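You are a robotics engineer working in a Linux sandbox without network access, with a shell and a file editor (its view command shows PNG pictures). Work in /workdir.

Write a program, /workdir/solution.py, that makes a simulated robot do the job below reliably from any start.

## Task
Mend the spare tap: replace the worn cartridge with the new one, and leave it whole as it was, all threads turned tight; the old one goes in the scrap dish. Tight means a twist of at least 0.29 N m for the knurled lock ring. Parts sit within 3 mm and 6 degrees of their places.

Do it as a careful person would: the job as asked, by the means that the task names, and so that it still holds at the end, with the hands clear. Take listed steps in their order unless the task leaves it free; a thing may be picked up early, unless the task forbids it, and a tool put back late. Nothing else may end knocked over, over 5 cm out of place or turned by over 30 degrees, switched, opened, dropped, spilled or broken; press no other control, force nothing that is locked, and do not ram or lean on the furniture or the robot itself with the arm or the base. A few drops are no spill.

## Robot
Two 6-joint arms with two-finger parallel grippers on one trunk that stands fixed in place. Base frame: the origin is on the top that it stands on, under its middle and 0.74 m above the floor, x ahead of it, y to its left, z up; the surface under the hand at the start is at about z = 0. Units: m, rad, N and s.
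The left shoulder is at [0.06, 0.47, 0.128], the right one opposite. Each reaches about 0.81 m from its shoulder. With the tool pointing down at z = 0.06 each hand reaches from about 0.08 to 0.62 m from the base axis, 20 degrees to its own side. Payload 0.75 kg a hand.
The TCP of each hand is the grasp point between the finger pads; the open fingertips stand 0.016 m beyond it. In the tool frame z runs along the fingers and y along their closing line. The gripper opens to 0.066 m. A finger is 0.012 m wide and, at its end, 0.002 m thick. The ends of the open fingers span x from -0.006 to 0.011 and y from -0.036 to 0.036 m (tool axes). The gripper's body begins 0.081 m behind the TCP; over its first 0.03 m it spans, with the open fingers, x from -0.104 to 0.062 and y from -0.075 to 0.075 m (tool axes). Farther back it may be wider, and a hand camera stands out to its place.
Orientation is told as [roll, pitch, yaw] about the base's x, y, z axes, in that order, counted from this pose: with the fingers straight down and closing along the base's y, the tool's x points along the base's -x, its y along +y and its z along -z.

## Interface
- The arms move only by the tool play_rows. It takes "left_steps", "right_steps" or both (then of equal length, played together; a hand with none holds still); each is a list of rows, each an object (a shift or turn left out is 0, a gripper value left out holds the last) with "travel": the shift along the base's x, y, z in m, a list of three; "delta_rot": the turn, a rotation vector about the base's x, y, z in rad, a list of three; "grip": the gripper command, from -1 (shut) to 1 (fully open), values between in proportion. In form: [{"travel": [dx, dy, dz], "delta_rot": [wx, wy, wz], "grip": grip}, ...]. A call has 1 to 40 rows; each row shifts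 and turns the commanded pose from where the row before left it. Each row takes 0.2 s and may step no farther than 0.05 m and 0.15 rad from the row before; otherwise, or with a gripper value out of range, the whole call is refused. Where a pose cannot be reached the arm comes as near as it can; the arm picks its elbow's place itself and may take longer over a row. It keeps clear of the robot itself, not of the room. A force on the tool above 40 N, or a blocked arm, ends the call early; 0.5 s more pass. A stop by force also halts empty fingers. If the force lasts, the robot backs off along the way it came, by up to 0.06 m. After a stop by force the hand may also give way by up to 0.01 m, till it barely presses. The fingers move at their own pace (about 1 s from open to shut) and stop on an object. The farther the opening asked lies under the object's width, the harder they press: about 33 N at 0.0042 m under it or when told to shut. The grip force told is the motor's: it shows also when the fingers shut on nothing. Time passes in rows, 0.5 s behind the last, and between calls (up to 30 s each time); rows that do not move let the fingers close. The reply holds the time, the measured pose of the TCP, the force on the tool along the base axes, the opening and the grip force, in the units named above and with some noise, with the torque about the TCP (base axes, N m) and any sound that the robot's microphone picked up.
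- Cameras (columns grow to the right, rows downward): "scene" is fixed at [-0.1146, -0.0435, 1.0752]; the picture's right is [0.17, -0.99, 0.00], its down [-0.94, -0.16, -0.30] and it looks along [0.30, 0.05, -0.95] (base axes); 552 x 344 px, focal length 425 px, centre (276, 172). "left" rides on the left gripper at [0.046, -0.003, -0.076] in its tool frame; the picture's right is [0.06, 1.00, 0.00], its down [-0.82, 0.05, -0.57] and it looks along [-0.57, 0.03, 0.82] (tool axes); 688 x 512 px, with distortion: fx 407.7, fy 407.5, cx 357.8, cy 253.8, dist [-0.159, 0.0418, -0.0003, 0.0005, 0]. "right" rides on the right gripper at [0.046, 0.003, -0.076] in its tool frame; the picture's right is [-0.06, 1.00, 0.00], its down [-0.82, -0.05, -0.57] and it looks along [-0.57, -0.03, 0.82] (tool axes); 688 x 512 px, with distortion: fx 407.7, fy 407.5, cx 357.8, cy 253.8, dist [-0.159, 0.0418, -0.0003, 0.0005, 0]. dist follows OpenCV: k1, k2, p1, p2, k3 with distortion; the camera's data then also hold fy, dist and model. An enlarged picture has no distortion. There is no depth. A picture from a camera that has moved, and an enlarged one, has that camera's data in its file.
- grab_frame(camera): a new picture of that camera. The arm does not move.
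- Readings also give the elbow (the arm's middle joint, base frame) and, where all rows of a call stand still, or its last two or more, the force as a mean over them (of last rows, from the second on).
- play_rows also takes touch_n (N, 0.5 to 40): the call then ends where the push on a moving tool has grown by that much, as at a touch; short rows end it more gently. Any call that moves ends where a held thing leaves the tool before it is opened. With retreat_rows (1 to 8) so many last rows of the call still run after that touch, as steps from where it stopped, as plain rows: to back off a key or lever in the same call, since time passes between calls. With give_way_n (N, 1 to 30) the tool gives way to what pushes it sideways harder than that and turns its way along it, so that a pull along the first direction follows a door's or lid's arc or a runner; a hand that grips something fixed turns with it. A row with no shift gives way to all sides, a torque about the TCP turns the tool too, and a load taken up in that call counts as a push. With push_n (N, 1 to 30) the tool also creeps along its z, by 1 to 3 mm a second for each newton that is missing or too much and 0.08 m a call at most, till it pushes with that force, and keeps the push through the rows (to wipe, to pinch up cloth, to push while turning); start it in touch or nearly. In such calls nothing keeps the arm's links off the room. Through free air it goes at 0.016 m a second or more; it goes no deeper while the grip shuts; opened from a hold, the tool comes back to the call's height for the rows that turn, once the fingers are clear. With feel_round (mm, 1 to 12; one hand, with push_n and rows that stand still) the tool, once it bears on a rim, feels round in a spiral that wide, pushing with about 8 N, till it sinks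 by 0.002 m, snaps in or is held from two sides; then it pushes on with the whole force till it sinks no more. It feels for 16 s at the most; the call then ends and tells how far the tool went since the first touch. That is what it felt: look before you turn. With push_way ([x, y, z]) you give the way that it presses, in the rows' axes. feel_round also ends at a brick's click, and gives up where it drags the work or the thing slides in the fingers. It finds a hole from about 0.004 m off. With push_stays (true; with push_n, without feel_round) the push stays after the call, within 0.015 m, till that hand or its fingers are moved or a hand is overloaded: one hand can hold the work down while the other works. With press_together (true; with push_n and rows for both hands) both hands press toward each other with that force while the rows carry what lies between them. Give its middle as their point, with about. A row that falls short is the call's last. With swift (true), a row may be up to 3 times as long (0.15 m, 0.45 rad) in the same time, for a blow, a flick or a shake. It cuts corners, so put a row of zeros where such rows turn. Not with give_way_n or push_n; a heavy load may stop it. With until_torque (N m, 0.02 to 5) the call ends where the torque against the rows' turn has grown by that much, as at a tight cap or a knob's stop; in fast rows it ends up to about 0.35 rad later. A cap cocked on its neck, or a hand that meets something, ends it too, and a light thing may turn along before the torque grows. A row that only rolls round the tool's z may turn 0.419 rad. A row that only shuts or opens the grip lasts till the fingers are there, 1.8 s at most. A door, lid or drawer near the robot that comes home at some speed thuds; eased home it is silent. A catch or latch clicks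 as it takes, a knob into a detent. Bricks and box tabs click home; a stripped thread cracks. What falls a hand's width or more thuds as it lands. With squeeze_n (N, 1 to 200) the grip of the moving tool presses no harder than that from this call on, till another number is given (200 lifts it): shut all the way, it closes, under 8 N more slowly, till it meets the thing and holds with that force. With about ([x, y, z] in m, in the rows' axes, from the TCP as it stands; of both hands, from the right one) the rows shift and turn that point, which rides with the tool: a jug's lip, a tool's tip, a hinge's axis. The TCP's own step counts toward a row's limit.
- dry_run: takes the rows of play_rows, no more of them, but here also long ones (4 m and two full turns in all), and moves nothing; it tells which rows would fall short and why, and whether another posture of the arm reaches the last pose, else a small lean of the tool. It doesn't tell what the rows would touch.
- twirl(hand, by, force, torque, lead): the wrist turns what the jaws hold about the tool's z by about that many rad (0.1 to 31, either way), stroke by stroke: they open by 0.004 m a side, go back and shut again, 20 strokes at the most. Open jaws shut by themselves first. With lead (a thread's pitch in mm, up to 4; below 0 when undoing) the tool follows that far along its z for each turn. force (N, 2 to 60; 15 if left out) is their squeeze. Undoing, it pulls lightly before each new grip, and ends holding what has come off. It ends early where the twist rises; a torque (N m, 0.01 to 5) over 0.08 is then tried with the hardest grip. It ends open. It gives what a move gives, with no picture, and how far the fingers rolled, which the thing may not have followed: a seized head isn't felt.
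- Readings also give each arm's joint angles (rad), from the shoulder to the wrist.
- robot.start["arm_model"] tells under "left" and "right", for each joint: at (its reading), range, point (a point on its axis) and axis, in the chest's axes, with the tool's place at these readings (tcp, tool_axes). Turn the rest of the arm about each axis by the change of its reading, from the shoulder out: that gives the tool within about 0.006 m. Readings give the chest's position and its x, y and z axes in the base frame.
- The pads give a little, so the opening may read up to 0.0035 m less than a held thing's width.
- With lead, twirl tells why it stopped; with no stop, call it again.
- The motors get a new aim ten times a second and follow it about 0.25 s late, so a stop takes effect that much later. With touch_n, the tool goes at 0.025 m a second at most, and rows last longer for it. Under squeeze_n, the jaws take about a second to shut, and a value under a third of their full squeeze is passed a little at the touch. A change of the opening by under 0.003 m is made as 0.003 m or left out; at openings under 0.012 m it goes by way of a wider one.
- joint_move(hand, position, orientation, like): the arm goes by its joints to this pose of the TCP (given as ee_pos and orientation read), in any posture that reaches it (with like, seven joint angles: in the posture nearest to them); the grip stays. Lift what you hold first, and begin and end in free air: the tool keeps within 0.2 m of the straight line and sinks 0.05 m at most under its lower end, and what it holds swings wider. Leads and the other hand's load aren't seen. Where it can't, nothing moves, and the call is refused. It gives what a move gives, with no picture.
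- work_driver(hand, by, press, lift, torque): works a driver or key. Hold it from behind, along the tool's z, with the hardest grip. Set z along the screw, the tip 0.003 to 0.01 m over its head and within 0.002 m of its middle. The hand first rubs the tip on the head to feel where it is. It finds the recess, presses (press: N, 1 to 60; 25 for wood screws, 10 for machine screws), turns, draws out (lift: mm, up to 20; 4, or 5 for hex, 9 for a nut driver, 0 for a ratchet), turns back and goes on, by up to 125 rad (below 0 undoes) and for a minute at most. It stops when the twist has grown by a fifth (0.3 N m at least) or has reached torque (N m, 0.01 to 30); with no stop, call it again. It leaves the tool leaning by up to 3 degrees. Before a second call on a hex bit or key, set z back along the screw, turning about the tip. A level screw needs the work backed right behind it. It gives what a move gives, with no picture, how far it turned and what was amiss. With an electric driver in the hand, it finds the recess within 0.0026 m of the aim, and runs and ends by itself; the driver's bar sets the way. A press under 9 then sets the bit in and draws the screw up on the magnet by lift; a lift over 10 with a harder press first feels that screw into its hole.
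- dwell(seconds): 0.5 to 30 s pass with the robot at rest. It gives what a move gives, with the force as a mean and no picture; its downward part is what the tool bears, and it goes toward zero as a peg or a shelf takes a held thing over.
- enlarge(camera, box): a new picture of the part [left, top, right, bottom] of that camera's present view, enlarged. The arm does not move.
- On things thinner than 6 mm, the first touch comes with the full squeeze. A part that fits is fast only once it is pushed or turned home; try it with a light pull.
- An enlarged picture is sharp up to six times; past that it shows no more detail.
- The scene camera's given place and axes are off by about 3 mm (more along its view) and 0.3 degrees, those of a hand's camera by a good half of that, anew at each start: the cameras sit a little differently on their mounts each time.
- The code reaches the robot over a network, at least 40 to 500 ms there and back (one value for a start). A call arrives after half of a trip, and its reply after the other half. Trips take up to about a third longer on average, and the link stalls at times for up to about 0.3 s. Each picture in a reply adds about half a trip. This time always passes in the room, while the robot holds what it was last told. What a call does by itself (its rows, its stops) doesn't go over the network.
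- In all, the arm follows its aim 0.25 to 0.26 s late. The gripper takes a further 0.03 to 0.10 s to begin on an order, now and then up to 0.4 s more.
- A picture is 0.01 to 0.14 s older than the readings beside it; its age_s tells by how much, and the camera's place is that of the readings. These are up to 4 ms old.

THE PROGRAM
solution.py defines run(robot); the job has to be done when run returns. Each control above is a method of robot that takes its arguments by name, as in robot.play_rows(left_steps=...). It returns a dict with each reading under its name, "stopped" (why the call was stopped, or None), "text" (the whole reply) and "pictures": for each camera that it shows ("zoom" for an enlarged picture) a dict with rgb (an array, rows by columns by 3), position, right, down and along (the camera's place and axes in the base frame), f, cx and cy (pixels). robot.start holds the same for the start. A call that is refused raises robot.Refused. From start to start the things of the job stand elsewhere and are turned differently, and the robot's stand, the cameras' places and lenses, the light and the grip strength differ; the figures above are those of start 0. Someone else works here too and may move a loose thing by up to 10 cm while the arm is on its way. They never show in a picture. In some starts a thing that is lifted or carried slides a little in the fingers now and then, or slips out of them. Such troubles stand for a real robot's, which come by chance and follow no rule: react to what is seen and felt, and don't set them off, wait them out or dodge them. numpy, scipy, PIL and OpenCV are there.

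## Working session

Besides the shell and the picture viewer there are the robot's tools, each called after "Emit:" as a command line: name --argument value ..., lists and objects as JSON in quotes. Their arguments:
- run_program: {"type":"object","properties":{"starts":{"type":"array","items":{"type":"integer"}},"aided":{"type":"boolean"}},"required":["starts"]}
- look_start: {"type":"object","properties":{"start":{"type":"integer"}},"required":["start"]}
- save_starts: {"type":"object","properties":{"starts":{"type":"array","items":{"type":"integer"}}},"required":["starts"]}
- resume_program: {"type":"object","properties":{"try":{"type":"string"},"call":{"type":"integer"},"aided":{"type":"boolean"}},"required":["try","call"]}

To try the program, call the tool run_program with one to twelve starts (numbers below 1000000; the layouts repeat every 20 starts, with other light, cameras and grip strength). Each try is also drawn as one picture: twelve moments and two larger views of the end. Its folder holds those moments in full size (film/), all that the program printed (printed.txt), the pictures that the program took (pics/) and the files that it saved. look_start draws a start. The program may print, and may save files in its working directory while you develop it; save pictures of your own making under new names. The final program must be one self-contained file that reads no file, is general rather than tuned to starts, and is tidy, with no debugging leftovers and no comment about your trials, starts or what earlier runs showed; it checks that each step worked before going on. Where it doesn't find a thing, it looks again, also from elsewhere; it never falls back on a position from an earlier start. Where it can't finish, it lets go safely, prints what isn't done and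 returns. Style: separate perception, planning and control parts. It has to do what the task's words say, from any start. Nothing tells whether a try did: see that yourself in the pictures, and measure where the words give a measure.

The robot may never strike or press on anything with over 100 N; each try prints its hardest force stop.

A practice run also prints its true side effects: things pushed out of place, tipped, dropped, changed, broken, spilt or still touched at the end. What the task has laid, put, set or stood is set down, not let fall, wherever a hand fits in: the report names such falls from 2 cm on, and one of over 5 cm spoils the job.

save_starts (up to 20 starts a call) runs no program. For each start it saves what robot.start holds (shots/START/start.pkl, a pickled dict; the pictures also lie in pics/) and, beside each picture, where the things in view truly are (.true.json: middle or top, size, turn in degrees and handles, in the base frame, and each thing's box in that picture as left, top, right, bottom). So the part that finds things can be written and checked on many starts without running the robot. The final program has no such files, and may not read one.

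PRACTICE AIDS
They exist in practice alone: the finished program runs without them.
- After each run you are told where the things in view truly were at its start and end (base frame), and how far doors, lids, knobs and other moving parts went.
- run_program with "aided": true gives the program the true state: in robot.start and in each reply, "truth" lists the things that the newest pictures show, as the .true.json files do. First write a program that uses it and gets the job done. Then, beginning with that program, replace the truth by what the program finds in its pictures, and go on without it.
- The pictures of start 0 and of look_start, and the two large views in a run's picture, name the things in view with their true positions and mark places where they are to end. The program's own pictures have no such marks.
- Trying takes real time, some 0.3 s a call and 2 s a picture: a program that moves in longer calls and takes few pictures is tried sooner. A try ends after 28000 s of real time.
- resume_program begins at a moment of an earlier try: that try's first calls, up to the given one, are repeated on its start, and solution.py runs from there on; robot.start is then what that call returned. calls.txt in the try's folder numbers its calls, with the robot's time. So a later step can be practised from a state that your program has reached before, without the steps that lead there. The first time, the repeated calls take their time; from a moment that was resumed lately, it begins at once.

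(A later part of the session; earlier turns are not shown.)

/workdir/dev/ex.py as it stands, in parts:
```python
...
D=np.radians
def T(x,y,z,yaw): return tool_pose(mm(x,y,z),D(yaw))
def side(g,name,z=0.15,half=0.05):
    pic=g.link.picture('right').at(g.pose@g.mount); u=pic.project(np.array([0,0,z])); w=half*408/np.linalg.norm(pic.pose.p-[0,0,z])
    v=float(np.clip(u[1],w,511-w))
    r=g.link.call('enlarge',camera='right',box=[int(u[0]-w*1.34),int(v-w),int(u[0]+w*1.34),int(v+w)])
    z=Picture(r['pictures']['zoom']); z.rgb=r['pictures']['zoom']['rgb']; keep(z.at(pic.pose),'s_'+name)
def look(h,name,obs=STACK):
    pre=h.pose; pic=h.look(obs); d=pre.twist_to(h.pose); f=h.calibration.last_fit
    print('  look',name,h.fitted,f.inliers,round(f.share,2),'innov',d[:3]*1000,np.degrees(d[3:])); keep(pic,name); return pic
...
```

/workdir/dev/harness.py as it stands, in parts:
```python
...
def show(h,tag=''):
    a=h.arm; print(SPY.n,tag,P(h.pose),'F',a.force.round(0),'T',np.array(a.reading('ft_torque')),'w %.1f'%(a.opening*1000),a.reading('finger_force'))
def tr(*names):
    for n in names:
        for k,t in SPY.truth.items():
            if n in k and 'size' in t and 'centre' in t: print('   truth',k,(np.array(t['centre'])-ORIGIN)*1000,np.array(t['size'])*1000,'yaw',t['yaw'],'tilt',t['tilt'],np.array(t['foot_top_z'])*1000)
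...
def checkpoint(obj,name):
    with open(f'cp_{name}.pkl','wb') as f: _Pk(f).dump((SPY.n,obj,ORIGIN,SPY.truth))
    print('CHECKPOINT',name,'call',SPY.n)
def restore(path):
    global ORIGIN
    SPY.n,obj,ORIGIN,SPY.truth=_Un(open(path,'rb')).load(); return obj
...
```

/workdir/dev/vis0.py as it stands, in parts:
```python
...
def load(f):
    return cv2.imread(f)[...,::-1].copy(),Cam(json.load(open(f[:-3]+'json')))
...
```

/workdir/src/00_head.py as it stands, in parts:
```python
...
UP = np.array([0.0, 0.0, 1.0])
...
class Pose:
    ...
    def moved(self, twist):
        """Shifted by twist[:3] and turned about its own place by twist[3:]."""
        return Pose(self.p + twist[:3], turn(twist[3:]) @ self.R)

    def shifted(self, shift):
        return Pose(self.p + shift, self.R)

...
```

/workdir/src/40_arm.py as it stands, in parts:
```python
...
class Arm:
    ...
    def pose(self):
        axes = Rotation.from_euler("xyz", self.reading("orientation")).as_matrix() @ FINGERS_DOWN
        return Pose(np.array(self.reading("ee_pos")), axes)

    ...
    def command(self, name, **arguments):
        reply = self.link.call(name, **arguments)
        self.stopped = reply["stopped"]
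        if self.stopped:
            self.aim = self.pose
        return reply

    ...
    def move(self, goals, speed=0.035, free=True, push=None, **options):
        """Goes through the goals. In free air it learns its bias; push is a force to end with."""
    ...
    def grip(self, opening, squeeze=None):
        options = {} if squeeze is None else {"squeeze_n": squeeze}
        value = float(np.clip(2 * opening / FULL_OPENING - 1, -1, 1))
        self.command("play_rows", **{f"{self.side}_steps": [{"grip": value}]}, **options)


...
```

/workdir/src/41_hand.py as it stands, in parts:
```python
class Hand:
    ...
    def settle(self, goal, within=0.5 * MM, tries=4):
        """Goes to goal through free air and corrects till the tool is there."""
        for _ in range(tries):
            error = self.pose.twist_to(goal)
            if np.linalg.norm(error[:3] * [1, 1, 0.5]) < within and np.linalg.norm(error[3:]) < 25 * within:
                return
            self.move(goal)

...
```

```bash
cd /workdir; cat src/21_bench.py src/30_calib.py
```

```text
def bench_edges(eye):
    """The outlines of the board and of the tap's plate as they show from eye."""
    def point(x, y, z):
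        return np.array([x, y, z])

    front = BOARD_TOP if eye[0] < PLATE_X[0] else PLATE_TOP
    lines = [Edges.line(point(PLATE_X[0], -PLATE_Y, front), point(PLATE_X[0], PLATE_Y, front), (-1, 0, 0), 40)]
    if eye[0] < PLATE_X[1]:
        lines.append(Edges.line(point(PLATE_X[1], -PLATE_Y, WALL_TOP), point(PLATE_X[1], PLATE_Y, WALL_TOP),
                                (1, 0, 0), 30))
    for side in (1, -1):
        y, outside = side * PLATE_Y, side * eye[1] > PLATE_Y
        z, x = (BOARD_TOP, PLATE_X[1]) if outside else (PLATE_TOP, WALL_FRONT)
        lines += [Edges.line(point(PLATE_X[0], y, z), point(0.05, y, z), (0, side, 0), 24),
                  Edges.line(point(x, y, 0.02), point(x, y, WALL_TOP), (outside, side * (not outside), 0), 12),
                  Edges.line(point(BOARD_X[0], side * BOARD_Y, BOARD_TOP), point(BOARD_X[1], side * BOARD_Y, BOARD_TOP),
                             (0, -side, 0), 30)]
    for x, inward in zip(BOARD_X, (1, -1)):
        lines.append(Edges.line(point(x, -BOARD_Y, BOARD_TOP), point(x, BOARD_Y, BOARD_TOP), (inward, 0, 0), 90))
    return Edges.join(lines)


def behind_wall(points, eye):
    share = (PLATE_X[1] - 2 * MM - points[:, 0]) / (eye[0] - points[:, 0] + 1e-9)
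    crossing = points + (eye - points) * share[:, None]
    return ((share > 0) & (share < 1) & (abs(points[:, 0] - PLATE_X[1]) > 5 * MM)
            & (abs(crossing[:, 1]) < PLATE_Y + 4 * MM) & (crossing[:, 2] < WALL_TOP + 3 * MM))


def visible_bench(picture, obstacles):
    eye = picture.pose.p
    edges = bench_edges(eye)
    edges = edges[picture.shows(picture.project(edges.points))]
    return edges[~(hidden(edges.points, eye, TAP_BODY + obstacles) | behind_wall(edges.points, eye))]


def colour_map(rgb, colour):
    """How strongly each pixel has the named colour."""
    r, g, b = rgb[..., 0], rgb[..., 1], rgb[..., 2]
    return {"red": r - g - 0.8 * abs(g - b), "blue": b - r}[colour]


def find_dots(picture, colour):
    """Middles of the small round blobs of a colour."""
    strength = colour_map(picture.rgb, colour)
    count, labels, stats, _ = cv2.connectedComponentsWithStats((strength > 25).astype(np.uint8))
    dots = []
    for label in range(1, count):
        x, y, w, h, area = stats[label]
        if not (15 <= area <= 1500 and area > 0.6 * w * h and max(w, h) < 2.2 * min(w, h)):
            continue
        window = slice(max(y - 3, 0), y + h + 3), slice(max(x - 3, 0), x + w + 3)
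        blob = labels[window] == label
        level = strength[window] / np.percentile(strength[window][blob], 80)
        weight = np.clip((level - 0.35) / 0.3, 0, 1) * cv2.dilate(blob.astype(np.uint8), np.ones((5, 5)))
        moments = cv2.moments(weight.astype(np.float32))
        dots.append([window[1].start + moments["m10"] / moments["m00"],
                     window[0].start + moments["m01"] / moments["m00"]])
    return np.array(dots).reshape(-1, 2)


def edge_score(picture, slopes, edges):
    """How well edges agree with the picture's gradient."""
    pixels, normals = picture.normals(edges.points, edges.tangents, edges.outward)
    rise = (sample(slopes, pixels) * normals).sum(-1)
    return (np.tanh(rise) * picture.shows(pixels)).sum(-1)


def slopes_of(image, blur):
    """Gradient of the smoothed log image, scaled so that a clear edge gives about 1."""
    smooth = cv2.GaussianBlur(np.log(image + 10), (0, 0), blur)
    return np.dstack(np.gradient(smooth)[::-1]) * blur * 6


@dataclass
class CameraFit:
    twist: np.ndarray
    information: np.ndarray
    inliers: int
    share: float


def refine_camera(picture, twist, covariance, obstacles, dots, reaches):
    """Moves the camera from picture.pose till the bench's edges and dots fit."""
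    image, prior = picture.rgb[..., 0].copy(), np.linalg.inv(covariance)
    for reach in reaches:
        view = picture.at(picture.pose.moved(twist))
        edges = visible_bench(view, obstacles)
        if len(edges) < 12:
            return CameraFit(twist, np.zeros((6, 6)), 0, 0.0)
        found, pixels, normals = edges.match(view, image, reach, 8)
        points = edges.points[found]
        for colour, place in BODY_DOTS.items():
            pixel = view.project(place)
            misses = np.linalg.norm(dots[colour] - pixel, axis=1)
            if len(misses) and misses.min() < reach and view.shows(pixel, 10):
                points = np.vstack([points, place, place])
                pixels = np.vstack([pixels] + 2 * [dots[colour][misses.argmin()]])
                normals = np.vstack([normals, 2 * np.eye(2)])

        def residual(x):
            return ((picture.at(picture.pose.moved(x)).project(points) - pixels) * normals).sum(1)

        twist, information = robust_fit(residual, twist, prior, reach / 4)
    inliers = int((abs(residual(twist)) < 0.8).sum())
    return CameraFit(twist, information, inliers, inliers / len(edges))


def fit_camera(picture, covariance, obstacles):
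    """The correction of a camera's expected pose that the bench in its picture asks for."""
    dots = {colour: find_dots(picture, colour) for colour in BODY_DOTS}
    best = refine_camera(picture, np.zeros(6), covariance, obstacles, dots, (8, 4, 3, 2))
    if np.sqrt(np.trace(covariance[3:, 3:])) < 0.015 and best.share > 0.7:
        return best
    slopes, edges = slopes_of(picture.rgb[..., 0], 5), bench_edges(picture.pose.p)
    edges = edges[~hidden(edges.points, picture.pose.p, TAP_BODY + obstacles)][::2]
    twists = np.random.default_rng(0).multivariate_normal(np.zeros(6), covariance, 2500)
    scores = np.array([edge_score(picture.at(picture.pose.moved(t)), slopes, edges) for t in twists])
    fits = [refine_camera(picture, twists[i], covariance, obstacles, dots, (16, 8, 4, 3, 2))
            for i in np.argsort(-scores)[:8]]
    return max([best] + fits, key=lambda f: f.inliers - 0.5 * f.twist @ np.linalg.solve(covariance, f.twist))


def find_bench(picture):
    """The bench frame in the robot's frame, from a picture of the scene camera, or None."""
    cell, half = 5 * MM, 72
    xs, ys = np.arange(-0.35, 0.95, cell), np.arange(-0.8, 0.8, cell)
    ground = np.stack(np.meshgrid(xs, ys, [BOARD_TOP], indexing="ij"), -1)[:, :, 0]
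    pixels = picture.project(ground)
    slopes = slopes_of(sample(picture.rgb[..., 0].copy(), pixels), 1.3)[..., ::-1]
    size = np.linalg.norm(slopes, axis=2, keepdims=True)
    slopes = (slopes * np.tanh(size) / (size + 1e-6) * picture.shows(pixels, 2)[..., None]).astype(np.float32)
    outline = bench_edges(np.zeros(3))
    outline = outline[outline.points[:, 2] <= PLATE_TOP]
    guesses = []
    for yaw in np.radians(np.arange(-180, 180, 1.5)):
        edges = outline.placed(upright(np.zeros(3), yaw))
        stamp = np.zeros((2 * half + 1, 2 * half + 1, 2), np.float32)
        np.add.at(stamp, tuple((np.round(edges.points[:, :2] / cell).astype(int) + half).T), edges.outward[:, :2])
        _, score, _, (j, i) = cv2.minMaxLoc(cv2.matchTemplate(slopes, stamp, cv2.TM_CCORR))
        guesses.append((score, upright([xs[i + half], ys[j + half], 0], yaw)))
    dots = {colour: np.zeros((0, 2)) for colour in BODY_DOTS}
    covariance = np.diag([0.03] * 3 + [0.03] * 3) ** 2
    best, best_fit = None, None
    for _, bench in sorted(guesses, key=lambda g: -g[0])[:4]:
        view = picture.at(bench.inverse() @ picture.pose)
        fit = refine_camera(view, np.zeros(6), covariance, [], dots, (5, 3, 2, 2))
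        if fit.inliers > (best_fit.inliers if best_fit else 90):
            best, best_fit = view.pose.moved(fit.twist), fit
    if best is None:
        return None
    bench = picture.pose @ best.inverse()
    return upright(bench.p * [1, 1, 0], bench.yaw)


def finger_edges(opening):
    lines = []
    for side in (1, -1):
        mirror, shift = np.array([1, side, 1]), np.array([0, side * (opening - FULL_OPENING) / 2, 0])
        for start, end, outward in FINGER_EDGES:
            lines.append(Edges.line(start * mirror + shift, end * mirror + shift, outward * mirror, 14)[1:-1])
    return Edges.join(lines)


def fit_mount(picture, opening):
    """The camera's true pose on the tool, from the fingertips; picture.pose is the stated one."""
    image, edges, shift = picture.rgb[..., 0].copy(), finger_edges(opening), np.zeros(3)
    for reach in (20, 12, 6, 3, 3):
        found, pixels, normals = edges.match(picture.at(picture.pose.shifted(shift)), image, reach, 12)

        def residual(x):
            return ((picture.at(picture.pose.shifted(x)).project(edges.points[found]) - pixels) * normals).sum(1)

        shift, information = robust_fit(residual, shift, np.eye(3) / (3 * MM) ** 2, reach / 4)
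    good = (abs(residual(shift)) < 0.7).sum() > 0.6 * len(edges)
    return picture.pose.shifted(shift) if good and np.linalg.eigvalsh(information)[0] > (0.3 * MM) ** -2 else None


def finger_mask(picture, opening):
    """The pixels that the fingers leave free; picture.pose is the camera's pose on the tool."""
    covered = np.zeros(picture.mask.shape, np.uint8)
    for side in (1, -1):
        for corners in FINGER_HULLS:
            corners = (corners + [0, (opening - FULL_OPENING) / 2, 0]) * [1, side, 1]
            pixels = np.clip(picture.project(corners), -3000, 3000)
            cv2.fillConvexPoly(covered, cv2.convexHull(pixels.astype(np.int32)), 1)
    return cv2.dilate(covered, np.ones((9, 9), np.uint8)) == 0


class Calibration:
    """Where a tool truly is in the bench frame, from its joint readings.

    A Kalman filter over joint offsets, joint flex, the bench's place and a slowly
    wandering remainder; each picture of the bench updates it.
    """
    SPREAD = np.r_[[0.035] * 6, [0.03] * 3, [0.008] * 3, [0.006] * 3, [0.003] * 3]
    WANDER = np.r_[[0.012] * 3, [0.03] * 3]    # per metre of travel
    JITTER = np.r_[[0.0003] * 3, [0.001] * 3]

    def __init__(self, chain, bench):
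        self.chain, self.to_bench = chain, bench.inverse()
        self.state = np.zeros(len(self.SPREAD))
        self.covariance = np.diag(self.SPREAD ** 2)
        self.seen_from = None

    def true_pose(self, q, state=None):
        state = self.state if state is None else state
        upper, fore = levers(q)
        flex = np.array([0, state[6] * (upper + fore - 0.4), state[7] * (fore - 0.25), 0, state[8] * (upper - 0.1), 0])
        pose = self.to_bench @ self.chain.forward(q + state[:6] + flex)[0]
        return pose.shifted(pose.R @ state[15:18]).moved(state[9:15])

    def joints_for(self, goal, q):
        """The joint readings near q at which the tool truly is at goal, or None."""
        for _ in range(5):
            error = self.true_pose(q).twist_to(goal)
            turned = self.to_bench.R.T
            q = self.chain.inverse(self.chain.forward(q)[0].moved(np.r_[turned @ error[:3], turned @ error[3:]]), q)
            if q is None:
                break
        return q

    def expect(self, q, mount):
        """The camera's expected pose, its Jacobian by the state, and the state's covariance."""
        camera = self.true_pose(q) @ mount
        steps = 1e-5 * np.eye(len(self.state))
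        jacobian = np.array([camera.twist_to(self.true_pose(q, self.state + s) @ mount) for s in steps]).T / 1e-5
        way = 0.0 if self.seen_from is None else np.linalg.norm(camera.p - self.seen_from)
        covariance = self.covariance.copy()
        covariance[9:15, 9:15] += np.diag((self.WANDER * min(way, 0.15)) ** 2 + self.JITTER ** 2)
        return camera, jacobian, covariance

    def update(self, picture, q, mount, obstacles):
        """Fits the picture to the bench and learns from it; tells whether it fitted."""
        camera, jacobian, covariance = self.expect(q, mount)
        spread = jacobian @ covariance @ jacobian.T
        fit = fit_camera(picture.at(camera), spread, obstacles)
        if fit.inliers < 25 or fit.share < 0.5:
            return False
        gain = covariance @ jacobian.T @ np.linalg.inv(spread)
        after = np.linalg.inv(np.linalg.inv(spread) + fit.information)
        self.covariance = covariance - gain @ (spread - after) @ gain.T
        self.state = self.state + gain @ fit.twist
        left = (self.true_pose(q) @ mount).twist_to(camera.moved(fit.twist))
        self.state[9:15] += np.linalg.solve(jacobian[:, 9:15], left)
        self.seen_from = camera.p
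        self.last_fit = fit
        return True
```

```bash
cd /workdir; cat src/40_arm.py src/41_hand.py; cat dev/mk.sh dev/harness.py dev/ex.py dev/lib.py dev/v.py; tail -60 dev/e7.py
```

```text
# =============================================================================
# Control
# =============================================================================

JOINTS = [0, 1, 3, 4, 5, 6]
STIFFNESS = np.array([150.0, 300.0, 300.0, 40.0, 70.0, 20.0])    # N m / rad


class Chain:
    """An arm's kinematics as the robot reckons them."""

    def __init__(self, start, side):
        model = start["arm_model"][side]
        chest = Pose(np.array(start["chest position"]), np.array(start["chest axes"], float).T)
        self.at = np.array(model["at"])[JOINTS]
        self.limits = np.array(model["range"])[JOINTS]
        self.points = chest.apply(np.array(model["point"])[JOINTS])
        self.axes = unit(np.array(model["axis"])[JOINTS] @ chest.R.T)
        u, _, vt = np.linalg.svd(np.array(model["tool_axes"]).T)
        self.tool = chest @ Pose(np.array(model["tcp"]), u @ vt)

    def forward(self, q):
        """The tool's pose and its Jacobian."""
        link, points, axes = Pose(np.zeros(3), np.eye(3)), [], []
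        for point, axis, angle in zip(self.points, self.axes, q - self.at):
            points.append(link.apply(point))
            axes.append(link.R @ axis)
            rotation = turn(axis * angle)
            link = link @ Pose(point - rotation @ point, rotation)
        pose = link @ self.tool
        return pose, np.hstack([np.cross(axes, pose.p - np.array(points)), axes]).T

    def inverse(self, goal, q):
        """The joint angles near q that reach goal, or None."""
        for _ in range(40):
            pose, jacobian = self.forward(q)
            error = pose.twist_to(goal)
            if abs(error).max() < 1e-6:
                inside = (q > self.limits[:, 0] + 0.03) & (q < self.limits[:, 1] - 0.03)
                return q if inside.all() else None
            step = np.linalg.solve(jacobian.T @ jacobian + 1e-7 * np.eye(6), jacobian.T @ error)
            q = q + step * min(1.0, 0.3 / abs(step).max())
        return None


def levers(q):
    """How far the upper arm and the forearm each reach out level."""
    return 0.3 * np.sin(q[1]) + 0.06 * np.cos(q[1]), 0.3 * np.sin(q[1] + q[2])


class Arm:
    """Moves one arm in the poses that it reads, making up for sag and friction joint by joint."""

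    def __init__(self, link, side):
        self.link, self.side = link, side
        self.chain = Chain(link.state, side)
        self.aim = self.pose
        self.bias = np.zeros(6)
        self.stopped = None

    def reading(self, name):
        return self.link.state[f"{self.side}_{name}"]

    @property
    def pose(self):
        axes = Rotation.from_euler("xyz", self.reading("orientation")).as_matrix() @ FINGERS_DOWN
        return Pose(np.array(self.reading("ee_pos")), axes)

    @property
    def q(self):
        """The joint angles, sharpened by the finer reading of the tool's place."""
        q = np.array(self.reading("joint angles"))[JOINTS]
        pose, jacobian = self.chain.forward(q)
        weights = np.array([5.0, 5.0, 5.0, 1.0, 1.0, 1.0])
        system = np.vstack([jacobian * weights[:, None], np.eye(6)])
        return q + np.linalg.lstsq(system, np.r_[pose.twist_to(self.pose) * weights, np.zeros(6)], rcond=None)[0]

    @property
    def opening(self):
        return self.reading("gripper_width")

    @property
    def force(self):
        return np.array(self.reading("wrist_force"))

    def lead(self, q, way):
        """How far the aim must lie beyond q for joints that move in the given ways (-1 to 1)."""
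        upper, fore = levers(q)
        sag = np.array([0, -0.062 * upper - 0.045 * fore, -0.028 * fore, 0, 0, 0])
        friction = np.array([0.002, 0.005 + 0.03 * (upper + fore), 0.0075, 0.003, 0.0043, 0.002])
        return sag + friction * way + self.bias

    def play(self, aims, **options):
        """Sends the motors through the given joint aims."""
        rows = []
        for q in aims:
            pose = self.chain.forward(q)[0]
            twist = self.aim.twist_to(pose)
            parts = int(max(np.linalg.norm(twist[:3]) / 0.049, np.linalg.norm(twist[3:]) / 0.149)) + 1
            rows += parts * [{"travel": list(twist[:3] / parts), "delta_rot": list(twist[3:] / parts)}]
            self.aim = pose
        for first in range(0, len(rows), 40):
            self.command("play_rows", **{f"{self.side}_steps": rows[first:first + 40]}, **options)
            if self.stopped:
                break

    def command(self, name, **arguments):
        reply = self.link.call(name, **arguments)
        self.stopped = reply["stopped"]
        if self.stopped:
            self.aim = self.pose
        return reply

    def joint_path(self, goals, speed):
        """Joint angles along straight lines through the goals, easing out at the end."""
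        start, q, path = self.pose, self.q, []
        for number, goal in enumerate(goals, 1):
            twist = start.twist_to(goal)
            rows = max(np.linalg.norm(twist[:3]) / speed, np.linalg.norm(twist[3:]) / 0.13, 1e-3)
            least = max(np.linalg.norm(twist[:3]) / (1.2 * MM), np.linalg.norm(twist[3:]) / 0.015, 1e-3)
            done = 0.0
            while done < 1:
                step = 1 / rows
                if number == len(goals):
                    step = min(step, max(0.55 * (1 - done), 1 / least))
                done = min(1.0, done + step)
                q = self.chain.inverse(start.moved(twist * done), q)
                if q is None:
                    raise Failure(f"the {self.side} arm cannot reach a pose")
                path.append(q)
            start = goal
        return path

    def move(self, goals, speed=0.035, free=True, push=None, **options):
        """Goes through the goals. In free air it learns its bias; push is a force to end with."""
        previous, way, aims = self.q, np.zeros(6), []
        path = self.joint_path(goals, speed)
        for q in path:
            change = q - previous
            going = way * change > 0
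            way = np.where(going, np.clip(way + change / 0.002, -1, 1), np.clip(change / 0.002, -1, 1))
            if not aims:
                aims.append(previous + self.lead(previous, way))
            aims.append(q + self.lead(q, way))
            previous = q
        if push is None:
            aims += [aims[-1], previous + self.lead(previous, 0)]
        else:
            strain = self.chain.forward(previous)[1][:3].T @ push / STIFFNESS
            steps = int(np.linalg.norm(push) / 4) + 1
            aims += [aims[-1] + strain * k / steps for k in range(1, steps + 1)] + [aims[-1] + strain]
        self.play(aims, **options)
        miss = previous - self.q
        if free and not self.stopped:
            self.bias += np.where(abs(miss) > 0.008, 0.8, 0.4) * miss * abs(way)
        return miss

    def relax(self):
        """Lets the arm stay where it is without pressing."""
        q = self.q
        self.play([q + self.lead(q, 0)])

    def grip(self, opening, squeeze=None):
        options = {} if squeeze is None else {"squeeze_n": squeeze}
        value = float(np.clip(2 * opening / FULL_OPENING - 1, -1, 1))
        self.command("play_rows", **{f"{self.side}_steps": [{"grip": value}]}, **options)


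class Link:
    """The calls to the robot, and its latest readings."""

    def __init__(self, robot):
        self.robot = robot
        self.state = {name: value for name, value in robot.start.items() if name != "pictures"}

    def call(self, name, **arguments):
        reply = getattr(self.robot, name)(**arguments)
        self.state.update({key: value for key, value in reply.items() if key != "pictures"})
        return reply

    def picture(self, camera):
        return Picture(self.call("grab_frame", camera=camera)["pictures"][camera])


class Hand:
    """An arm with its camera, worked in true poses of the bench frame."""

    def __init__(self, link, side, bench):
        self.link, self.side = link, side
        self.arm = Arm(link, side)
        self.calibration = Calibration(self.arm.chain, bench)
        self.mount = None
        self.correction = np.zeros(6)

    @property
    def q(self):
        return self.arm.q + self.correction

    @property
    def pose(self):
        return self.calibration.true_pose(self.q)

    def as_read(self, goals):
        q, start, poses = self.arm.q, self.pose, []
        for goal in goals:
            turning = wrap(goal.yaw - start.yaw)
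            for share in (0.5, 1.0) if abs(turning) > 1 else (1.0,):
                q = self.calibration.joints_for(start.moved(start.twist_to(goal) * share), q)
                if q is None:
                    raise Failure(f"the {self.side} arm cannot reach a pose")
            poses.append(self.arm.chain.forward(q)[0])
            start = goal
        return poses

    def move(self, *goals, **options):
        self.correction = np.zeros(6)
        return self.arm.move(self.as_read(goals), **options)

    def settle(self, goal, within=0.5 * MM, tries=4):
        """Goes to goal through free air and corrects till the tool is there."""
        for _ in range(tries):
            error = self.pose.twist_to(goal)
            if np.linalg.norm(error[:3] * [1, 1, 0.5]) < within and np.linalg.norm(error[3:]) < 25 * within:
                return
            self.move(goal)

    def look(self, obstacles):
        """Takes a picture, brings the calibration up to date, and gives the picture at its true pose."""
        picture = self.link.picture(self.side)
        if self.mount is None:
            self.stated_mount = self.arm.pose.inverse() @ picture.pose
            self.mount = fit_mount(picture.at(self.stated_mount), self.arm.opening)
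        mount = self.mount or self.stated_mount
        picture.mask = finger_mask(picture.at(mount), self.arm.opening)
        q = self.arm.chain.inverse(picture.pose @ self.stated_mount.inverse(), self.arm.q)
        if q is not None:
            self.correction = q - self.arm.q
        self.fitted = self.calibration.update(picture, self.q, mount, obstacles)
        return picture.at(self.pose @ mount)


#!/bin/bash
cd /workdir; cat src/[0-8]*.py dev/harness.py dev/$1 > solution.py
# ---- development only
import pickle, os
np.set_printoptions(precision=2,suppress=True,linewidth=200)
class Spy:
    def __init__(s,robot,n0=0):
        s.robot=robot; s.start=robot.start; s.log=[]; s.n=n0; s.truth={}; s.pics=0
        for t in robot.start.get('truth',[]): s.truth[t['name']]=t
    def __getattr__(s,name):
        f=getattr(s.robot,name)
        if name=='Refused': return f
        def g(**kw):
            r=f(**kw); s.n+=1
            d={k:v for k,v in r.items() if k!='pictures'}
            d['pictures']={c:{k:v for k,v in p.items() if k!='rgb'} for c,p in r.get('pictures',{}).items()}
            s.log.append((s.n,name,kw,d))
            for t in r.get('truth',[]): s.truth[t['name']]=t
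            if r.get('stopped'): print('  !',s.n,name,r['stopped'][:200])
            if 'sound' in r['text'] or 'heard' in r['text']: print('  ~',s.n,[l for l in r['text'].split('\n') if 'sound' in l or 'heard' in l])
            return r
        return g
def P(pose): return f"{pose.p*1000} yaw {np.degrees(pose.yaw):.1f} tilt {np.degrees(pose.R[:2,2])}"
def show(h,tag=''):
    a=h.arm; print(SPY.n,tag,P(h.pose),'F',a.force.round(0),'T',np.array(a.reading('ft_torque')),'w %.1f'%(a.opening*1000),a.reading('finger_force'))
def tr(*names):
    for n in names:
        for k,t in SPY.truth.items():
            if n in k and 'size' in t and 'centre' in t: print('   truth',k,(np.array(t['centre'])-ORIGIN)*1000,np.array(t['size'])*1000,'yaw',t['yaw'],'tilt',t['tilt'],np.array(t['foot_top_z'])*1000)
def keep(pic,name):
    pickle.dump((np.clip(pic.rgb,0,255).astype(np.uint8),pic.pose.p,pic.pose.R,pic.focal,pic.centre,pic.dist,pic.mask,dict(SPY.truth)),open(f'k_{SPY.n:04d}_{name}.pkl','wb'))
class _Pk(pickle.Pickler):
    def persistent_id(s,o):
        if isinstance(o,Spy): return 'spy'
        if isinstance(o,type) and globals().get(o.__name__) is o and o.__module__==Pose.__module__: return 'c:'+o.__name__
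class _Un(pickle.Unpickler):
    def persistent_load(s,i): return SPY if i=='spy' else globals()[i[2:]]
def checkpoint(obj,name):
    with open(f'cp_{name}.pkl','wb') as f: _Pk(f).dump((SPY.n,obj,ORIGIN,SPY.truth))
    print('CHECKPOINT',name,'call',SPY.n)
def restore(path):
    global ORIGIN
    SPY.n,obj,ORIGIN,SPY.truth=_Un(open(path,'rb')).load(); return obj
def run(robot):
    global SPY,ORIGIN
    import sys; sys.stdout=open('notes.txt','w',buffering=1)
    SPY=Spy(robot); ORIGIN=np.zeros(3)
    if 'tap stand' in SPY.truth: ORIGIN=(np.array(SPY.truth['tap stand']['centre'])+[-0.008,0.027,0])*[1,1,0]
    try: main(SPY)
    finally: pickle.dump(SPY.log,open('log.pkl','wb'))
STACK=[(mm(0,0,110),mm(0,0,160),32*MM),(mm(0,0,172),mm(-88,0,180),15*MM),(mm(45,-185,20),mm(45,-185,70),24*MM)]
D=np.radians
def T(x,y,z,yaw): return tool_pose(mm(x,y,z),D(yaw))
def side(g,name,z=0.15,half=0.05):
    pic=g.link.picture('right').at(g.pose@g.mount); u=pic.project(np.array([0,0,z])); w=half*408/np.linalg.norm(pic.pose.p-[0,0,z])
    v=float(np.clip(u[1],w,511-w))
    r=g.link.call('enlarge',camera='right',box=[int(u[0]-w*1.34),int(v-w),int(u[0]+w*1.34),int(v+w)])
    z=Picture(r['pictures']['zoom']); z.rgb=r['pictures']['zoom']['rgb']; keep(z.at(pic.pose),'s_'+name)
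def look(h,name,obs=STACK):
    pre=h.pose; pic=h.look(obs); d=pre.twist_to(h.pose); f=h.calibration.last_fit
    print('  look',name,h.fitted,f.inliers,round(f.share,2),'innov',d[:3]*1000,np.degrees(d[3:])); keep(pic,name); return pic
def setup(robot):
    link=Link(robot); bench=find_bench(Picture(robot.start['pictures']['scene']))
    h=Hand(link,'left',bench); g=Hand(link,'right',bench)
    for a,s in ((h.arm,1),(g.arm,-1)):
        link.call('joint_move',hand=a.side,position=[0.22,0.25*s,0.28],orientation=[0,0,-1.0*s]); a.aim=tool_pose([0.22,0.25*s,0.28],-1.0*s)
    g.move(T(0,-150,230,90)); look(g,'g')
    p=T(0,-150,190,90); g.move(Pose(p.p,turn([D(45),0,0])@p.R)); look(g,'g')
    h.move(T(0,120,240,-90)); look(h,'h')
    return h,g
STACK=[(mm(0,0,110),mm(0,0,140),30*MM),(mm(45,-185,20),mm(45,-185,70),24*MM)]
def park(h,x,y,z,yaw,w,name):
    p=h.pose.p*1000
    h.move(T(x,y,p[2],yaw),T(x,y,z+25,yaw)); look(h,'park')
    h.settle(T(x,y,z+12,yaw)); h.move(T(x,y,z-1.5,yaw),speed=0.004,free=False); show(h,'down')
    h.arm.relax(); h.arm.grip(w); h.move(T(x,y,z+40,yaw),speed=0.015); look(h,'parked'); tr(name)
def pull(h,z,yaw):
    for f in (0,5,10,15):
        z0=h.pose.p[2]
        h.move(T(0,0,z0*1000+2,yaw),free=False,push=UP*f); show(h,f'pull {f}')
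        if h.pose.p[2]>z*MM+0.005: return True
import glob,json,pickle,os,sys,time
for _f in sorted(glob.glob('/workdir/src/[0-8]*.py')): exec(compile(open(_f).read(),_f,'exec'))
np.set_printoptions(precision=2,suppress=True,linewidth=200)
def loadpic(f):
    d=json.load(open(f[:-3]+'json')); d['rgb']=cv2.imread(f)[...,::-1]; return Picture(d)
def bgr(p): return np.ascontiguousarray(np.clip(p.rgb,0,255).astype(np.uint8)[...,::-1])
def draw(im,uv,col=(0,255,0),r=1):
    for u in np.reshape(uv,(-1,2)):
        if np.isfinite(u).all() and abs(u).max()<4000: cv2.circle(im,(int(u[0]*8+.5),int(u[1]*8+.5)),int(r*8),col,-1,cv2.LINE_AA,3)
def sheet(ims,cols,f='/workdir/pics/z1.png',scale=1):
    ims=[cv2.resize(i,None,fx=scale,fy=scale,interpolation=cv2.INTER_AREA if scale<1 else cv2.INTER_CUBIC) for i in ims]
    H=max(i.shape[0] for i in ims);W=max(i.shape[1] for i in ims)
    ims=[np.pad(i,((0,H-i.shape[0]),(0,W-i.shape[1]),(0,0))) for i in ims]
    while len(ims)%cols: ims.append(ims[0]*0)
    cv2.imwrite(f,np.vstack([np.hstack(ims[i:i+cols]) for i in range(0,len(ims),cols)]))
def loadk(f):
    rgb,p,R,foc,c,d,m,t=pickle.load(open(f,'rb'));pic=Picture.__new__(Picture)
    pic.rgb=rgb.astype(np.float32);pic.size=np.array(rgb.shape[1::-1]);pic.pose=Pose(p,R);pic.focal=foc;pic.centre=c;pic.dist=d;pic.mask=m;pic.truth=t;return pic
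from lib import *
run=sorted(glob.glob('/workdir/runs/'+sys.argv[1]+'*'))[0]; pats=sys.argv[4:] or ['']
fs=sorted({f for p in pats for f in glob.glob(run+f'/k_*{p}*.pkl')}); ims=[]
for f in fs:
    im=bgr(loadk(f)); cv2.putText(im,os.path.basename(f)[2:-4],(5,25),0,0.8,(0,255,0),2); ims.append(im)
sheet(ims,int(sys.argv[2]),scale=float(sys.argv[3]))
STACK=[(mm(0,0,110),mm(0,0,160),32*MM),(mm(0,0,172),mm(-88,0,180),15*MM),(mm(45,-185,20),mm(45,-185,70),24*MM)]
D=np.radians
def T(x,y,z,yaw): return tool_pose(mm(x,y,z),D(yaw))
def side(g,name,z=0.15,half=0.05):
    pic=g.link.picture('right').at(g.pose@g.mount); u=pic.project(np.array([0,0,z])); w=half*408/np.linalg.norm(pic.pose.p-[0,0,z])
    v=float(np.clip(u[1],w,511-w))
    r=g.link.call('enlarge',camera='right',box=[int(u[0]-w*1.34),int(v-w),int(u[0]+w*1.34),int(v+w)])
    z=Picture(r['pictures']['zoom']); z.rgb=r['pictures']['zoom']['rgb']; keep(z.at(pic.pose),'s_'+name)
def look(h,name,obs=STACK):
    pre=h.pose; pic=h.look(obs); d=pre.twist_to(h.pose); f=h.calibration.last_fit
    print('  look',name,h.fitted,f.inliers,round(f.share,2),'innov',d[:3]*1000,np.degrees(d[3:])); keep(pic,name); return pic
def setup(robot):
    link=Link(robot); bench=find_bench(Picture(robot.start['pictures']['scene']))
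    h=Hand(link,'left',bench); g=Hand(link,'right',bench)
    for a,s in ((h.arm,1),(g.arm,-1)):
        link.call('joint_move',hand=a.side,position=[0.22,0.25*s,0.28],orientation=[0,0,-1.0*s]); a.aim=tool_pose([0.22,0.25*s,0.28],-1.0*s)
    g.move(T(0,-150,230,90)); look(g,'g')
    p=T(0,-150,190,90); g.move(Pose(p.p,turn([D(45),0,0])@p.R)); look(g,'g')
    h.move(T(0,120,240,-90)); look(h,'h')
    return h,g
STACK=[(mm(0,0,110),mm(0,0,140),30*MM),(mm(45,-185,20),mm(45,-185,70),24*MM)]
def park(h,x,y,z,yaw,w,name):
    p=h.pose.p*1000
    h.move(T(x,y,p[2],yaw),T(x,y,z+25,yaw)); look(h,'park')
    h.settle(T(x,y,z+12,yaw)); h.move(T(x,y,z-1.5,yaw),speed=0.004,free=False); show(h,'down')
    h.arm.relax(); h.arm.grip(w); h.move(T(x,y,z+40,yaw),speed=0.015); look(h,'parked'); tr(name)
def pull(h,z,yaw):
    for f in (0,5,10,15):
        z0=h.pose.p[2]
        h.move(T(0,0,z0*1000+2,yaw),free=False,push=UP*f); show(h,f'pull {f}')
        if h.pose.p[2]>z*MM+0.005: return True
def main(robot):
    h,g=restore('/workdir/runs/008_start12/cp_c.pkl')
    h.arm.grip(0); pull(h,145,-90); h.move(T(0,0,212,-90),speed=0.01)
    park(h,-55,230,45,-90,0.066,'dome')
    h.move(T(-55,230,200,-90),T(0,0,200,-90)); look(h,'hover'); h.arm.grip(0.045); h.settle(T(0,0,172,-90)); look(h,'hover'); tr('ring')
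    z=SPY.truth['heat limit ring']['foot_top_z'][0]*1000+17.5
    h.settle(T(0,0,170,-90)); h.move(T(0,0,z,-90),speed=0.008); h.settle(T(0,0,z,-90)); show(h,'down')
    h.arm.grip(0); show(h,'shut'); side(g,'shut',0.135); look(h,'shut')
    assert pull(h,z,-90)
    h.move(T(0,0,195,-90),speed=0.008); show(h,'up'); side(g,'up',0.15); look(h,'up'); tr('ring')
    h.move(T(45,215,195,-90),T(45,215,55,-90)); look(h,'peg'); h.settle(T(45,215,44,-90)); h.move(T(45,215,28,-90),speed=0.003,free=False); show(h,'peg'); look(h,'peg'); tr('heat')
    h.arm.relax(); h.arm.grip(0.045); h.move(T(45,215,60,-90),speed=0.015); look(h,'parked'); tr('heat')
    h.arm.grip(0.066); h.move(T(45,215,190,-90),T(0,0,190,-90)); look(h,'hover'); h.settle(T(0,0,160,-90)); look(h,'hover')
    h.move(T(0,0,133,-90),speed=0.008); h.settle(T(0,0,133,-90)); show(h,'down')
    checkpoint((h,g),'e')
    r=h.arm.command('twirl',hand='left',by=-6.3,force=30,lead=-1.5); print(r['text']); show(h,'twirl'); side(g,'tw',0.135); look(h,'tw'); tr('lock')
```

```bash
cd /workdir; cat runs/009_start12/notes.txt | tail -40; python dev/v.py 009 3 0.6 hover tw peg 2>&1 || (cd dev; python v.py 009 3 0.6 hover tw peg); python - <<'E'
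import pickle
L=pickle.load(open('/workdir/runs/009_start12/log.pkl','rb'))
for n,name,kw,d in L[-6:]:
    print(n,name,str(kw)[:200]); print(d['text'][:1500])
    for t in d.get('truth',[]): print('   ',t)
    break
E
```

```text
101 up [ -0.93   1.54 196.61] yaw -90.1 tilt [-0.04  0.21] F [-3.  9. -6.] T [-0.26 -0.22 -0.02] w 29.9 33.2
  look up True 44 0.73 innov [ 0.65 -0.89  0.42] [ 0.02  0.   -0.01]
   truth heat limit ring [ -1.   1. 184.] [31. 31.  9.] yaw -90.0 tilt 0 [180. 189.]
   truth knurled lock ring [  0.   0. 123.] [49. 49. 21.] yaw -90.0 tilt 0 [113. 134.]
  look peg True 29 0.91 innov [-0.3   0.27 -0.84] [ 0.2   0.06 -0.14]
111 peg [ 44.9  214.61  34.64] yaw -89.9 tilt [ 0.16 -0.41] F [-1. -0. 13.] T [0.49 0.27 0.04] w 29.9 32.6
  look peg False 29 0.91 innov [ 0.2  -0.33 -0.02] [ 0.08  0.02 -0.09]
   truth heat limit ring [ 45. 213.  23.] [31. 31.  9.] yaw -90.0 tilt 0 [18. 27.]
  look parked True 39 0.87 innov [-0.1  -0.47 -0.03] [ 0.07  0.11 -0.05]
   truth heat limit ring [ 44. 213.  23.] [31. 31.  9.] yaw -90.0 tilt 0 [18. 27.]
  look hover True 83 0.78 innov [ 0.07 -0.48  0.73] [ 0.03 -0.02 -0.04]
  look hover True 60 0.71 innov [ 0.37 -0.17 -0.51] [ 0.13 -0.02 -0.02]
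128 down [ -0.38   0.03 133.55] yaw -90.3 tilt [0.01 0.04] F [ 0.  0. -2.] T [ 0.01  0.11 -0.01] w 65.9 0.2
CHECKPOINT e call 128
t: 306.6
left_ee_pos: [0.2246, 0.0235, 0.1168]
left_orientation: [-0.051, 0.01, 1.808]
left_wrist_force: [2.3, -4.8, 0.8]
left_mean force: [1.32, -4.94, 1.83]
left_ft_torque: [0.21, 0.0, 0.0]
left_gripper_width: 0.0655
left_finger_force: 0.0
left_joint angles: [1.237, 0.429, 0.0, 1.342, -0.051, 1.354, 3.056]
left_elbow: [0.1181, 0.3011, 0.376]
right_ee_pos: [0.222, -0.118, 0.1914]
right_orientation: [0.0, -0.789, 1.548]
right_wrist_force: [0.6, 0.3, 0.5]
right_mean force: [-0.05, -0.03, -0.04]
right_ft_torque: [0.01, 0.04, 0.0]
right_gripper_width: 0.0659
right_finger_force: 0.1
right_joint angles: [0.923, -0.257, 0.0, 2.171, 0.724, 0.677, -1.073]
right_elbow: [0.049, -0.4849, 0.4331]
chest position: [0.0, -0.0002, 0.1281]
chest axes: [[1.0, 0.0, 0.0], [0.0, 1.0, 0.0], [0.0, 0.0, 1.0]]
fingers rolled: -3.019
strokes: 5
129 twirl [  3.16  -3.32 118.84] yaw 108.6 tilt [-0.85 -0.33] F [ 2. -5.  1.] T [0.21 0.   0.  ] w 65.5 0.0
  look tw False 60 0.71 innov [0. 0. 0.] [-0.  0.  0.]
   truth knurled lock ring [  0.   0. 124.] [49. 49. 21.] yaw 80.0 tilt 0 [114. 135.]
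127 play_rows {'left_steps': [{'travel': [np.float64(0.00023058743452575303), np.float64(-0.0005639817774791278), np.float64(-0.0008531483972658016)], 'delta_rot': [np.float64(0.00249703939085283), np.float64(0.001
t: 231.3
left_ee_pos: [0.2231, 0.0231, 0.1311]
left_orientation: [0.067, 0.012, -1.651]
left_wrist_force: [-3.2, 10.5, -5.5]
left_ft_torque: [-0.32, -0.04, -0.04]
left_gripper_width: 0.0659
left_finger_force: 0.1
left_joint angles: [1.25, 0.419, 0.0, 1.311, -0.068, 1.398, -0.393]
left_elbow: [0.1161, 0.303, 0.3779]
right_ee_pos: [0.222, -0.118, 0.1914]
right_orientation: [0.0, -0.789, 1.548]
right_wrist_force: [0.3, 0.1, -0.4]
right_ft_torque: [-0.01, -0.04, -0.01]
right_gripper_width: 0.0659
right_finger_force: 0.1
right_joint angles: [0.923, -0.257, 0.0, 2.171, 0.724, 0.677, -1.073]
right_elbow: [0.049, -0.4849, 0.4331]
left joints allow a turn about the tool's z of: [2.618, -3.316]
chest position: [0.0, -0.0002, 0.1281]
chest axes: [[1.0, 0.0, 0.0], [0.0, 1.0, 0.0], [0.0, 0.0, 1.0]]
    {'name': 'new cartridge', 'centre': [0.268, -0.155, 0.047], 'size': [0.041, 0.035, 0.075], 'yaw': -60.0, 'tilt': 0, 'foot_top_z': [0.009, 0.084]}
    {'name': 'heat limit ring', 'centre': [0.267, 0.243, 0.023], 'size': [0.031, 0.031, 0.009], 'yaw': -90.0, 'tilt': 0, 'foot_top_z': [0.018, 0.027]}
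    {'name': 'knurled lock ring', 'centre': [0.223, 0.03, 0.123], 'size': [0.049, 0.049, 0.021], 'yaw': -90.0, 'tilt': 0, 'foot_top_z': [0.113, 0.134]}
    {'name': 'cover dome', 'centre': [0.167, 0.257, 0.029], 'size': [0.057, 0.057, 0.04], 'yaw': -90.0, 'tilt': 0, 'foot_top_z': [0.009, 0.049]}
    {'name': 'tap handle', 'centre': [0.18, 0.189, 0.025], 'size': [0.044, 0.111, 0.031], 'yaw': -90.0, 'tilt': 0, 'foot_top_z': [0.009, 0.04]}
    {'name': 'worn cartridge', 'centre': [0.223, 0.03, 0.128], 'size': [0.041, 0.035, 0.075], 'yaw': -90.0, 'tilt': 0, 'foot_top_z': [0.091, 0.166]}
    {'name': 'scrap dish inside', 'top': [0.168, -0.245, 0.013], 'size': [0.086, 0.086], 'yaw': -90.0}
    {'name': 'tap stand', 'centre': [0.231, 0.003, 0.065], 'size': [0.274, 0.125, 0.112], 'yaw': -90.0, 'tilt': 0, 'foot_top_z': [0.009, 0.121]}
    {'name': 'tap parts board', 'centre': [0.208, 0.03, 0.01], 'size': [0.67, 0.2, 0.02], 'yaw': -90.0, 'tilt': 0, 'foot_top_z': [0.0, 0.02]}
    {'name': 'tap leaflet', 'centre': [0.427, 0.045, 0.133], 'size': [0.42, 0.193, 0.265], 'yaw': -90.0, 'tilt': 0, 'foot_top_z': [0.0, 0.265]}
    {'name': 'scrap dish', 'centre': [0.168, -0.245, 0.022], 'size': [0.095, 0.095, 0.025], 'yaw': -90.0, 'tilt': 0, 'foot_top_z': [0.009, 0.034]}
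    {'name': 'filter leaflet', 'centre': [0.667, 0.03, 0.133], 'size': [0.42, 0.193, 0.265], 'yaw': -90.0, 'tilt': 0, 'foot_top_z': [0.0, 0.265]}
    {'name': 'yellow t-shirt', 'centre': [0.369, -0.507, 0.037], 'corners': [[0.269, -0.578, 0.009], [0.318, -0.608, 0.009], [0.487, -0.459, 0.013], [0.413, -0.408, 0.007]], 'top_z': 0.116, 'own_corners': [[0.373, -0.586, 0.006], [0.365, -0.514, 0.006], [0.467, -0.458, 0.006], [0.292, -0.562, 0.006]], 'lies_open': 0.21, 'neck': [0.392, -0.423, 0.01]}
```

View /workdir/pics/z1.png

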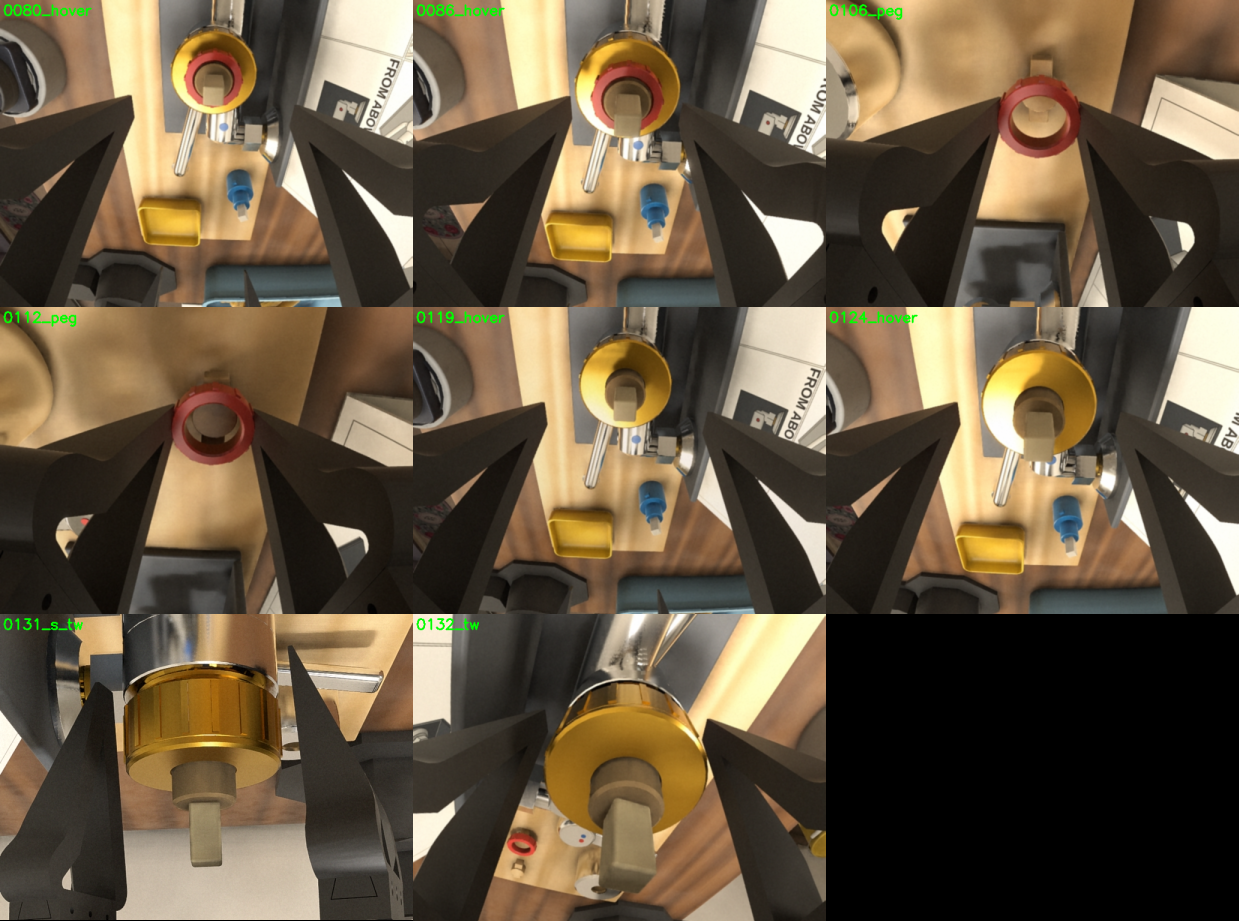

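View /workdir/start0/pics/000_scene.png

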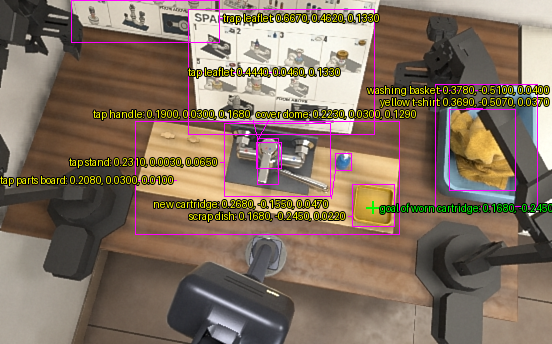

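```bash
cd /workdir; python - <<'E'
import re
s=open('src/40_arm.py').read()
s=s.replace('''    def relax(self):''','''    def roll(self, angle, step=0.4, **options):
        """Turns the wrist alone; a positive angle is counter-clockwise from above."""
        rows = int(abs(angle) / step) + 1
        axis = -self.aim.R[:, 2]
        self.aim = self.aim.moved(np.r_[np.zeros(3), axis * angle])
        return self.command("play_rows", **{f"{self.side}_steps": rows * [{"delta_rot": list(axis * angle / rows)}]},
                            **options)

    def relax(self):''')
open('src/40_arm.py','w').write(s)
E
cat dev/ex.py - > dev/e8.py <<'E'
def main(robot):
    h,g=restore('/workdir/runs/009_start12/cp_e.pkl')
    a=h.arm
    a.roll(D(-45)); show(h,'back'); look(h,'back')
    a.grip(0); show(h,'shut'); side(g,'shut',0.135)
    for k in range(8):
        a.roll(D(3)); show(h,'r3')
    for k in range(3):
        a.roll(D(70)); show(h,'r70')
    look(h,'turned'); tr('lock')
    for s in range(8):
        z0=h.pose.p[2]
        h.move(h.pose.shifted(UP*0.002),free=False,push=UP*3); show(h,'pull')
        if h.pose.p[2]>z0+0.0025: break
        a.relax(); a.grip(0.060); a.roll(D(-234)); show(h,'back'); look(h,'back'); tr('lock')
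        h.settle(T(0,0,134+s*1.3,-135)); show(h,'settled')
        a.grip(0); a.roll(D(234)); show(h,'turned')
    side(g,'off',0.135); look(h,'off'); tr('lock')
    checkpoint((h,g),'f')
    p=h.pose
    h.move(T(0,0,p.p[2]*1000+8,np.degrees(p.yaw)),speed=0.004,free=False); show(h,'up'); side(g,'up',0.135)
    h.move(T(0,0,200,np.degrees(p.yaw)),speed=0.008,free=False); show(h,'up'); side(g,'up',0.15); look(h,'up'); tr('ring')
    h.move(T(0,0,200,0),T(0,0,200,-90)); side(g,'up',0.12,0.04); look(h,'up')
    checkpoint((h,g),'g')
E
dev/mk.sh e8.py
```

```text
(no output)
```

Emit:
resume_program --try "009_start12" --call 128 --aided true

```text
start 12: the program ran to its end; ended at 374 s after 82 calls; force stops 0; side effects: mx nut is still touched; picture: runs/010_start12/film.png
truly, at the start (base frame, m): new cartridge middle [0.268, -0.155, 0.047], turned -60.0 degrees; cover dome middle [0.223, 0.03, 0.129], turned -90.0 degrees; tap handle middle [0.19, 0.03, 0.168], turned -90.0 degrees; scrap dish inside top [0.168, -0.245, 0.013], turned -90.0 degrees; tap stand middle [0.231, 0.003, 0.065], turned -90.0 degrees; tap leaflet middle [0.427, 0.045, 0.133], turned -90.0 degrees; tap parts board middle [0.208, 0.03, 0.01], turned -90.0 degrees; scrap dish middle [0.168, -0.245, 0.022], turned -90.0 degrees; yellow t-shirt middle [0.369, -0.507, 0.037], its own corners (two of the hem, then the upper outer ends) [[0.373, -0.586, 0.006], [0.365, -0.514, 0.006], [0.467, -0.458, 0.006], [0.292, -0.562, 0.006]], the middle of its top edge [0.392, -0.423, 0.01], 21% lying open; washing basket middle [0.378, -0.51, 0.04], turned 0.0 degrees; filter leaflet middle [0.667, 0.03, 0.133], turned -90.0 degrees
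truly, at the end (base frame, m): new cartridge middle [0.268, -0.155, 0.047], turned -60.0 degrees; thrust ring middle [0.223, 0.029, 0.128], turned -89.0 degrees; heat limit ring middle [0.267, 0.243, 0.023], turned -90.0 degrees; knurled lock ring middle [0.222, 0.032, 0.19], turned 50.0 degrees; cover dome middle [0.167, 0.257, 0.029], turned -90.0 degrees; tap handle middle [0.18, 0.189, 0.025], turned -90.0 degrees; worn cartridge middle [0.223, 0.029, 0.128], turned -89.0 degrees; scrap dish inside top [0.168, -0.245, 0.013], turned -90.0 degrees; tap stand middle [0.231, 0.002, 0.065], turned -90.0 degrees; tap parts board middle [0.208, 0.03, 0.01], turned -90.0 degrees; scrap dish middle [0.168, -0.245, 0.022], turned -90.0 degrees; tap leaflet middle [0.427, 0.045, 0.133], turned -90.0 degrees; yellow t-shirt middle [0.369, -0.507, 0.037], its own corners (two of the hem, then the upper outer ends) [[0.373, -0.586, 0.006], [0.365, -0.514, 0.006], [0.467, -0.458, 0.006], [0.292, -0.562, 0.006]], the middle of its top edge [0.392, -0.423, 0.01], 21% lying open
```

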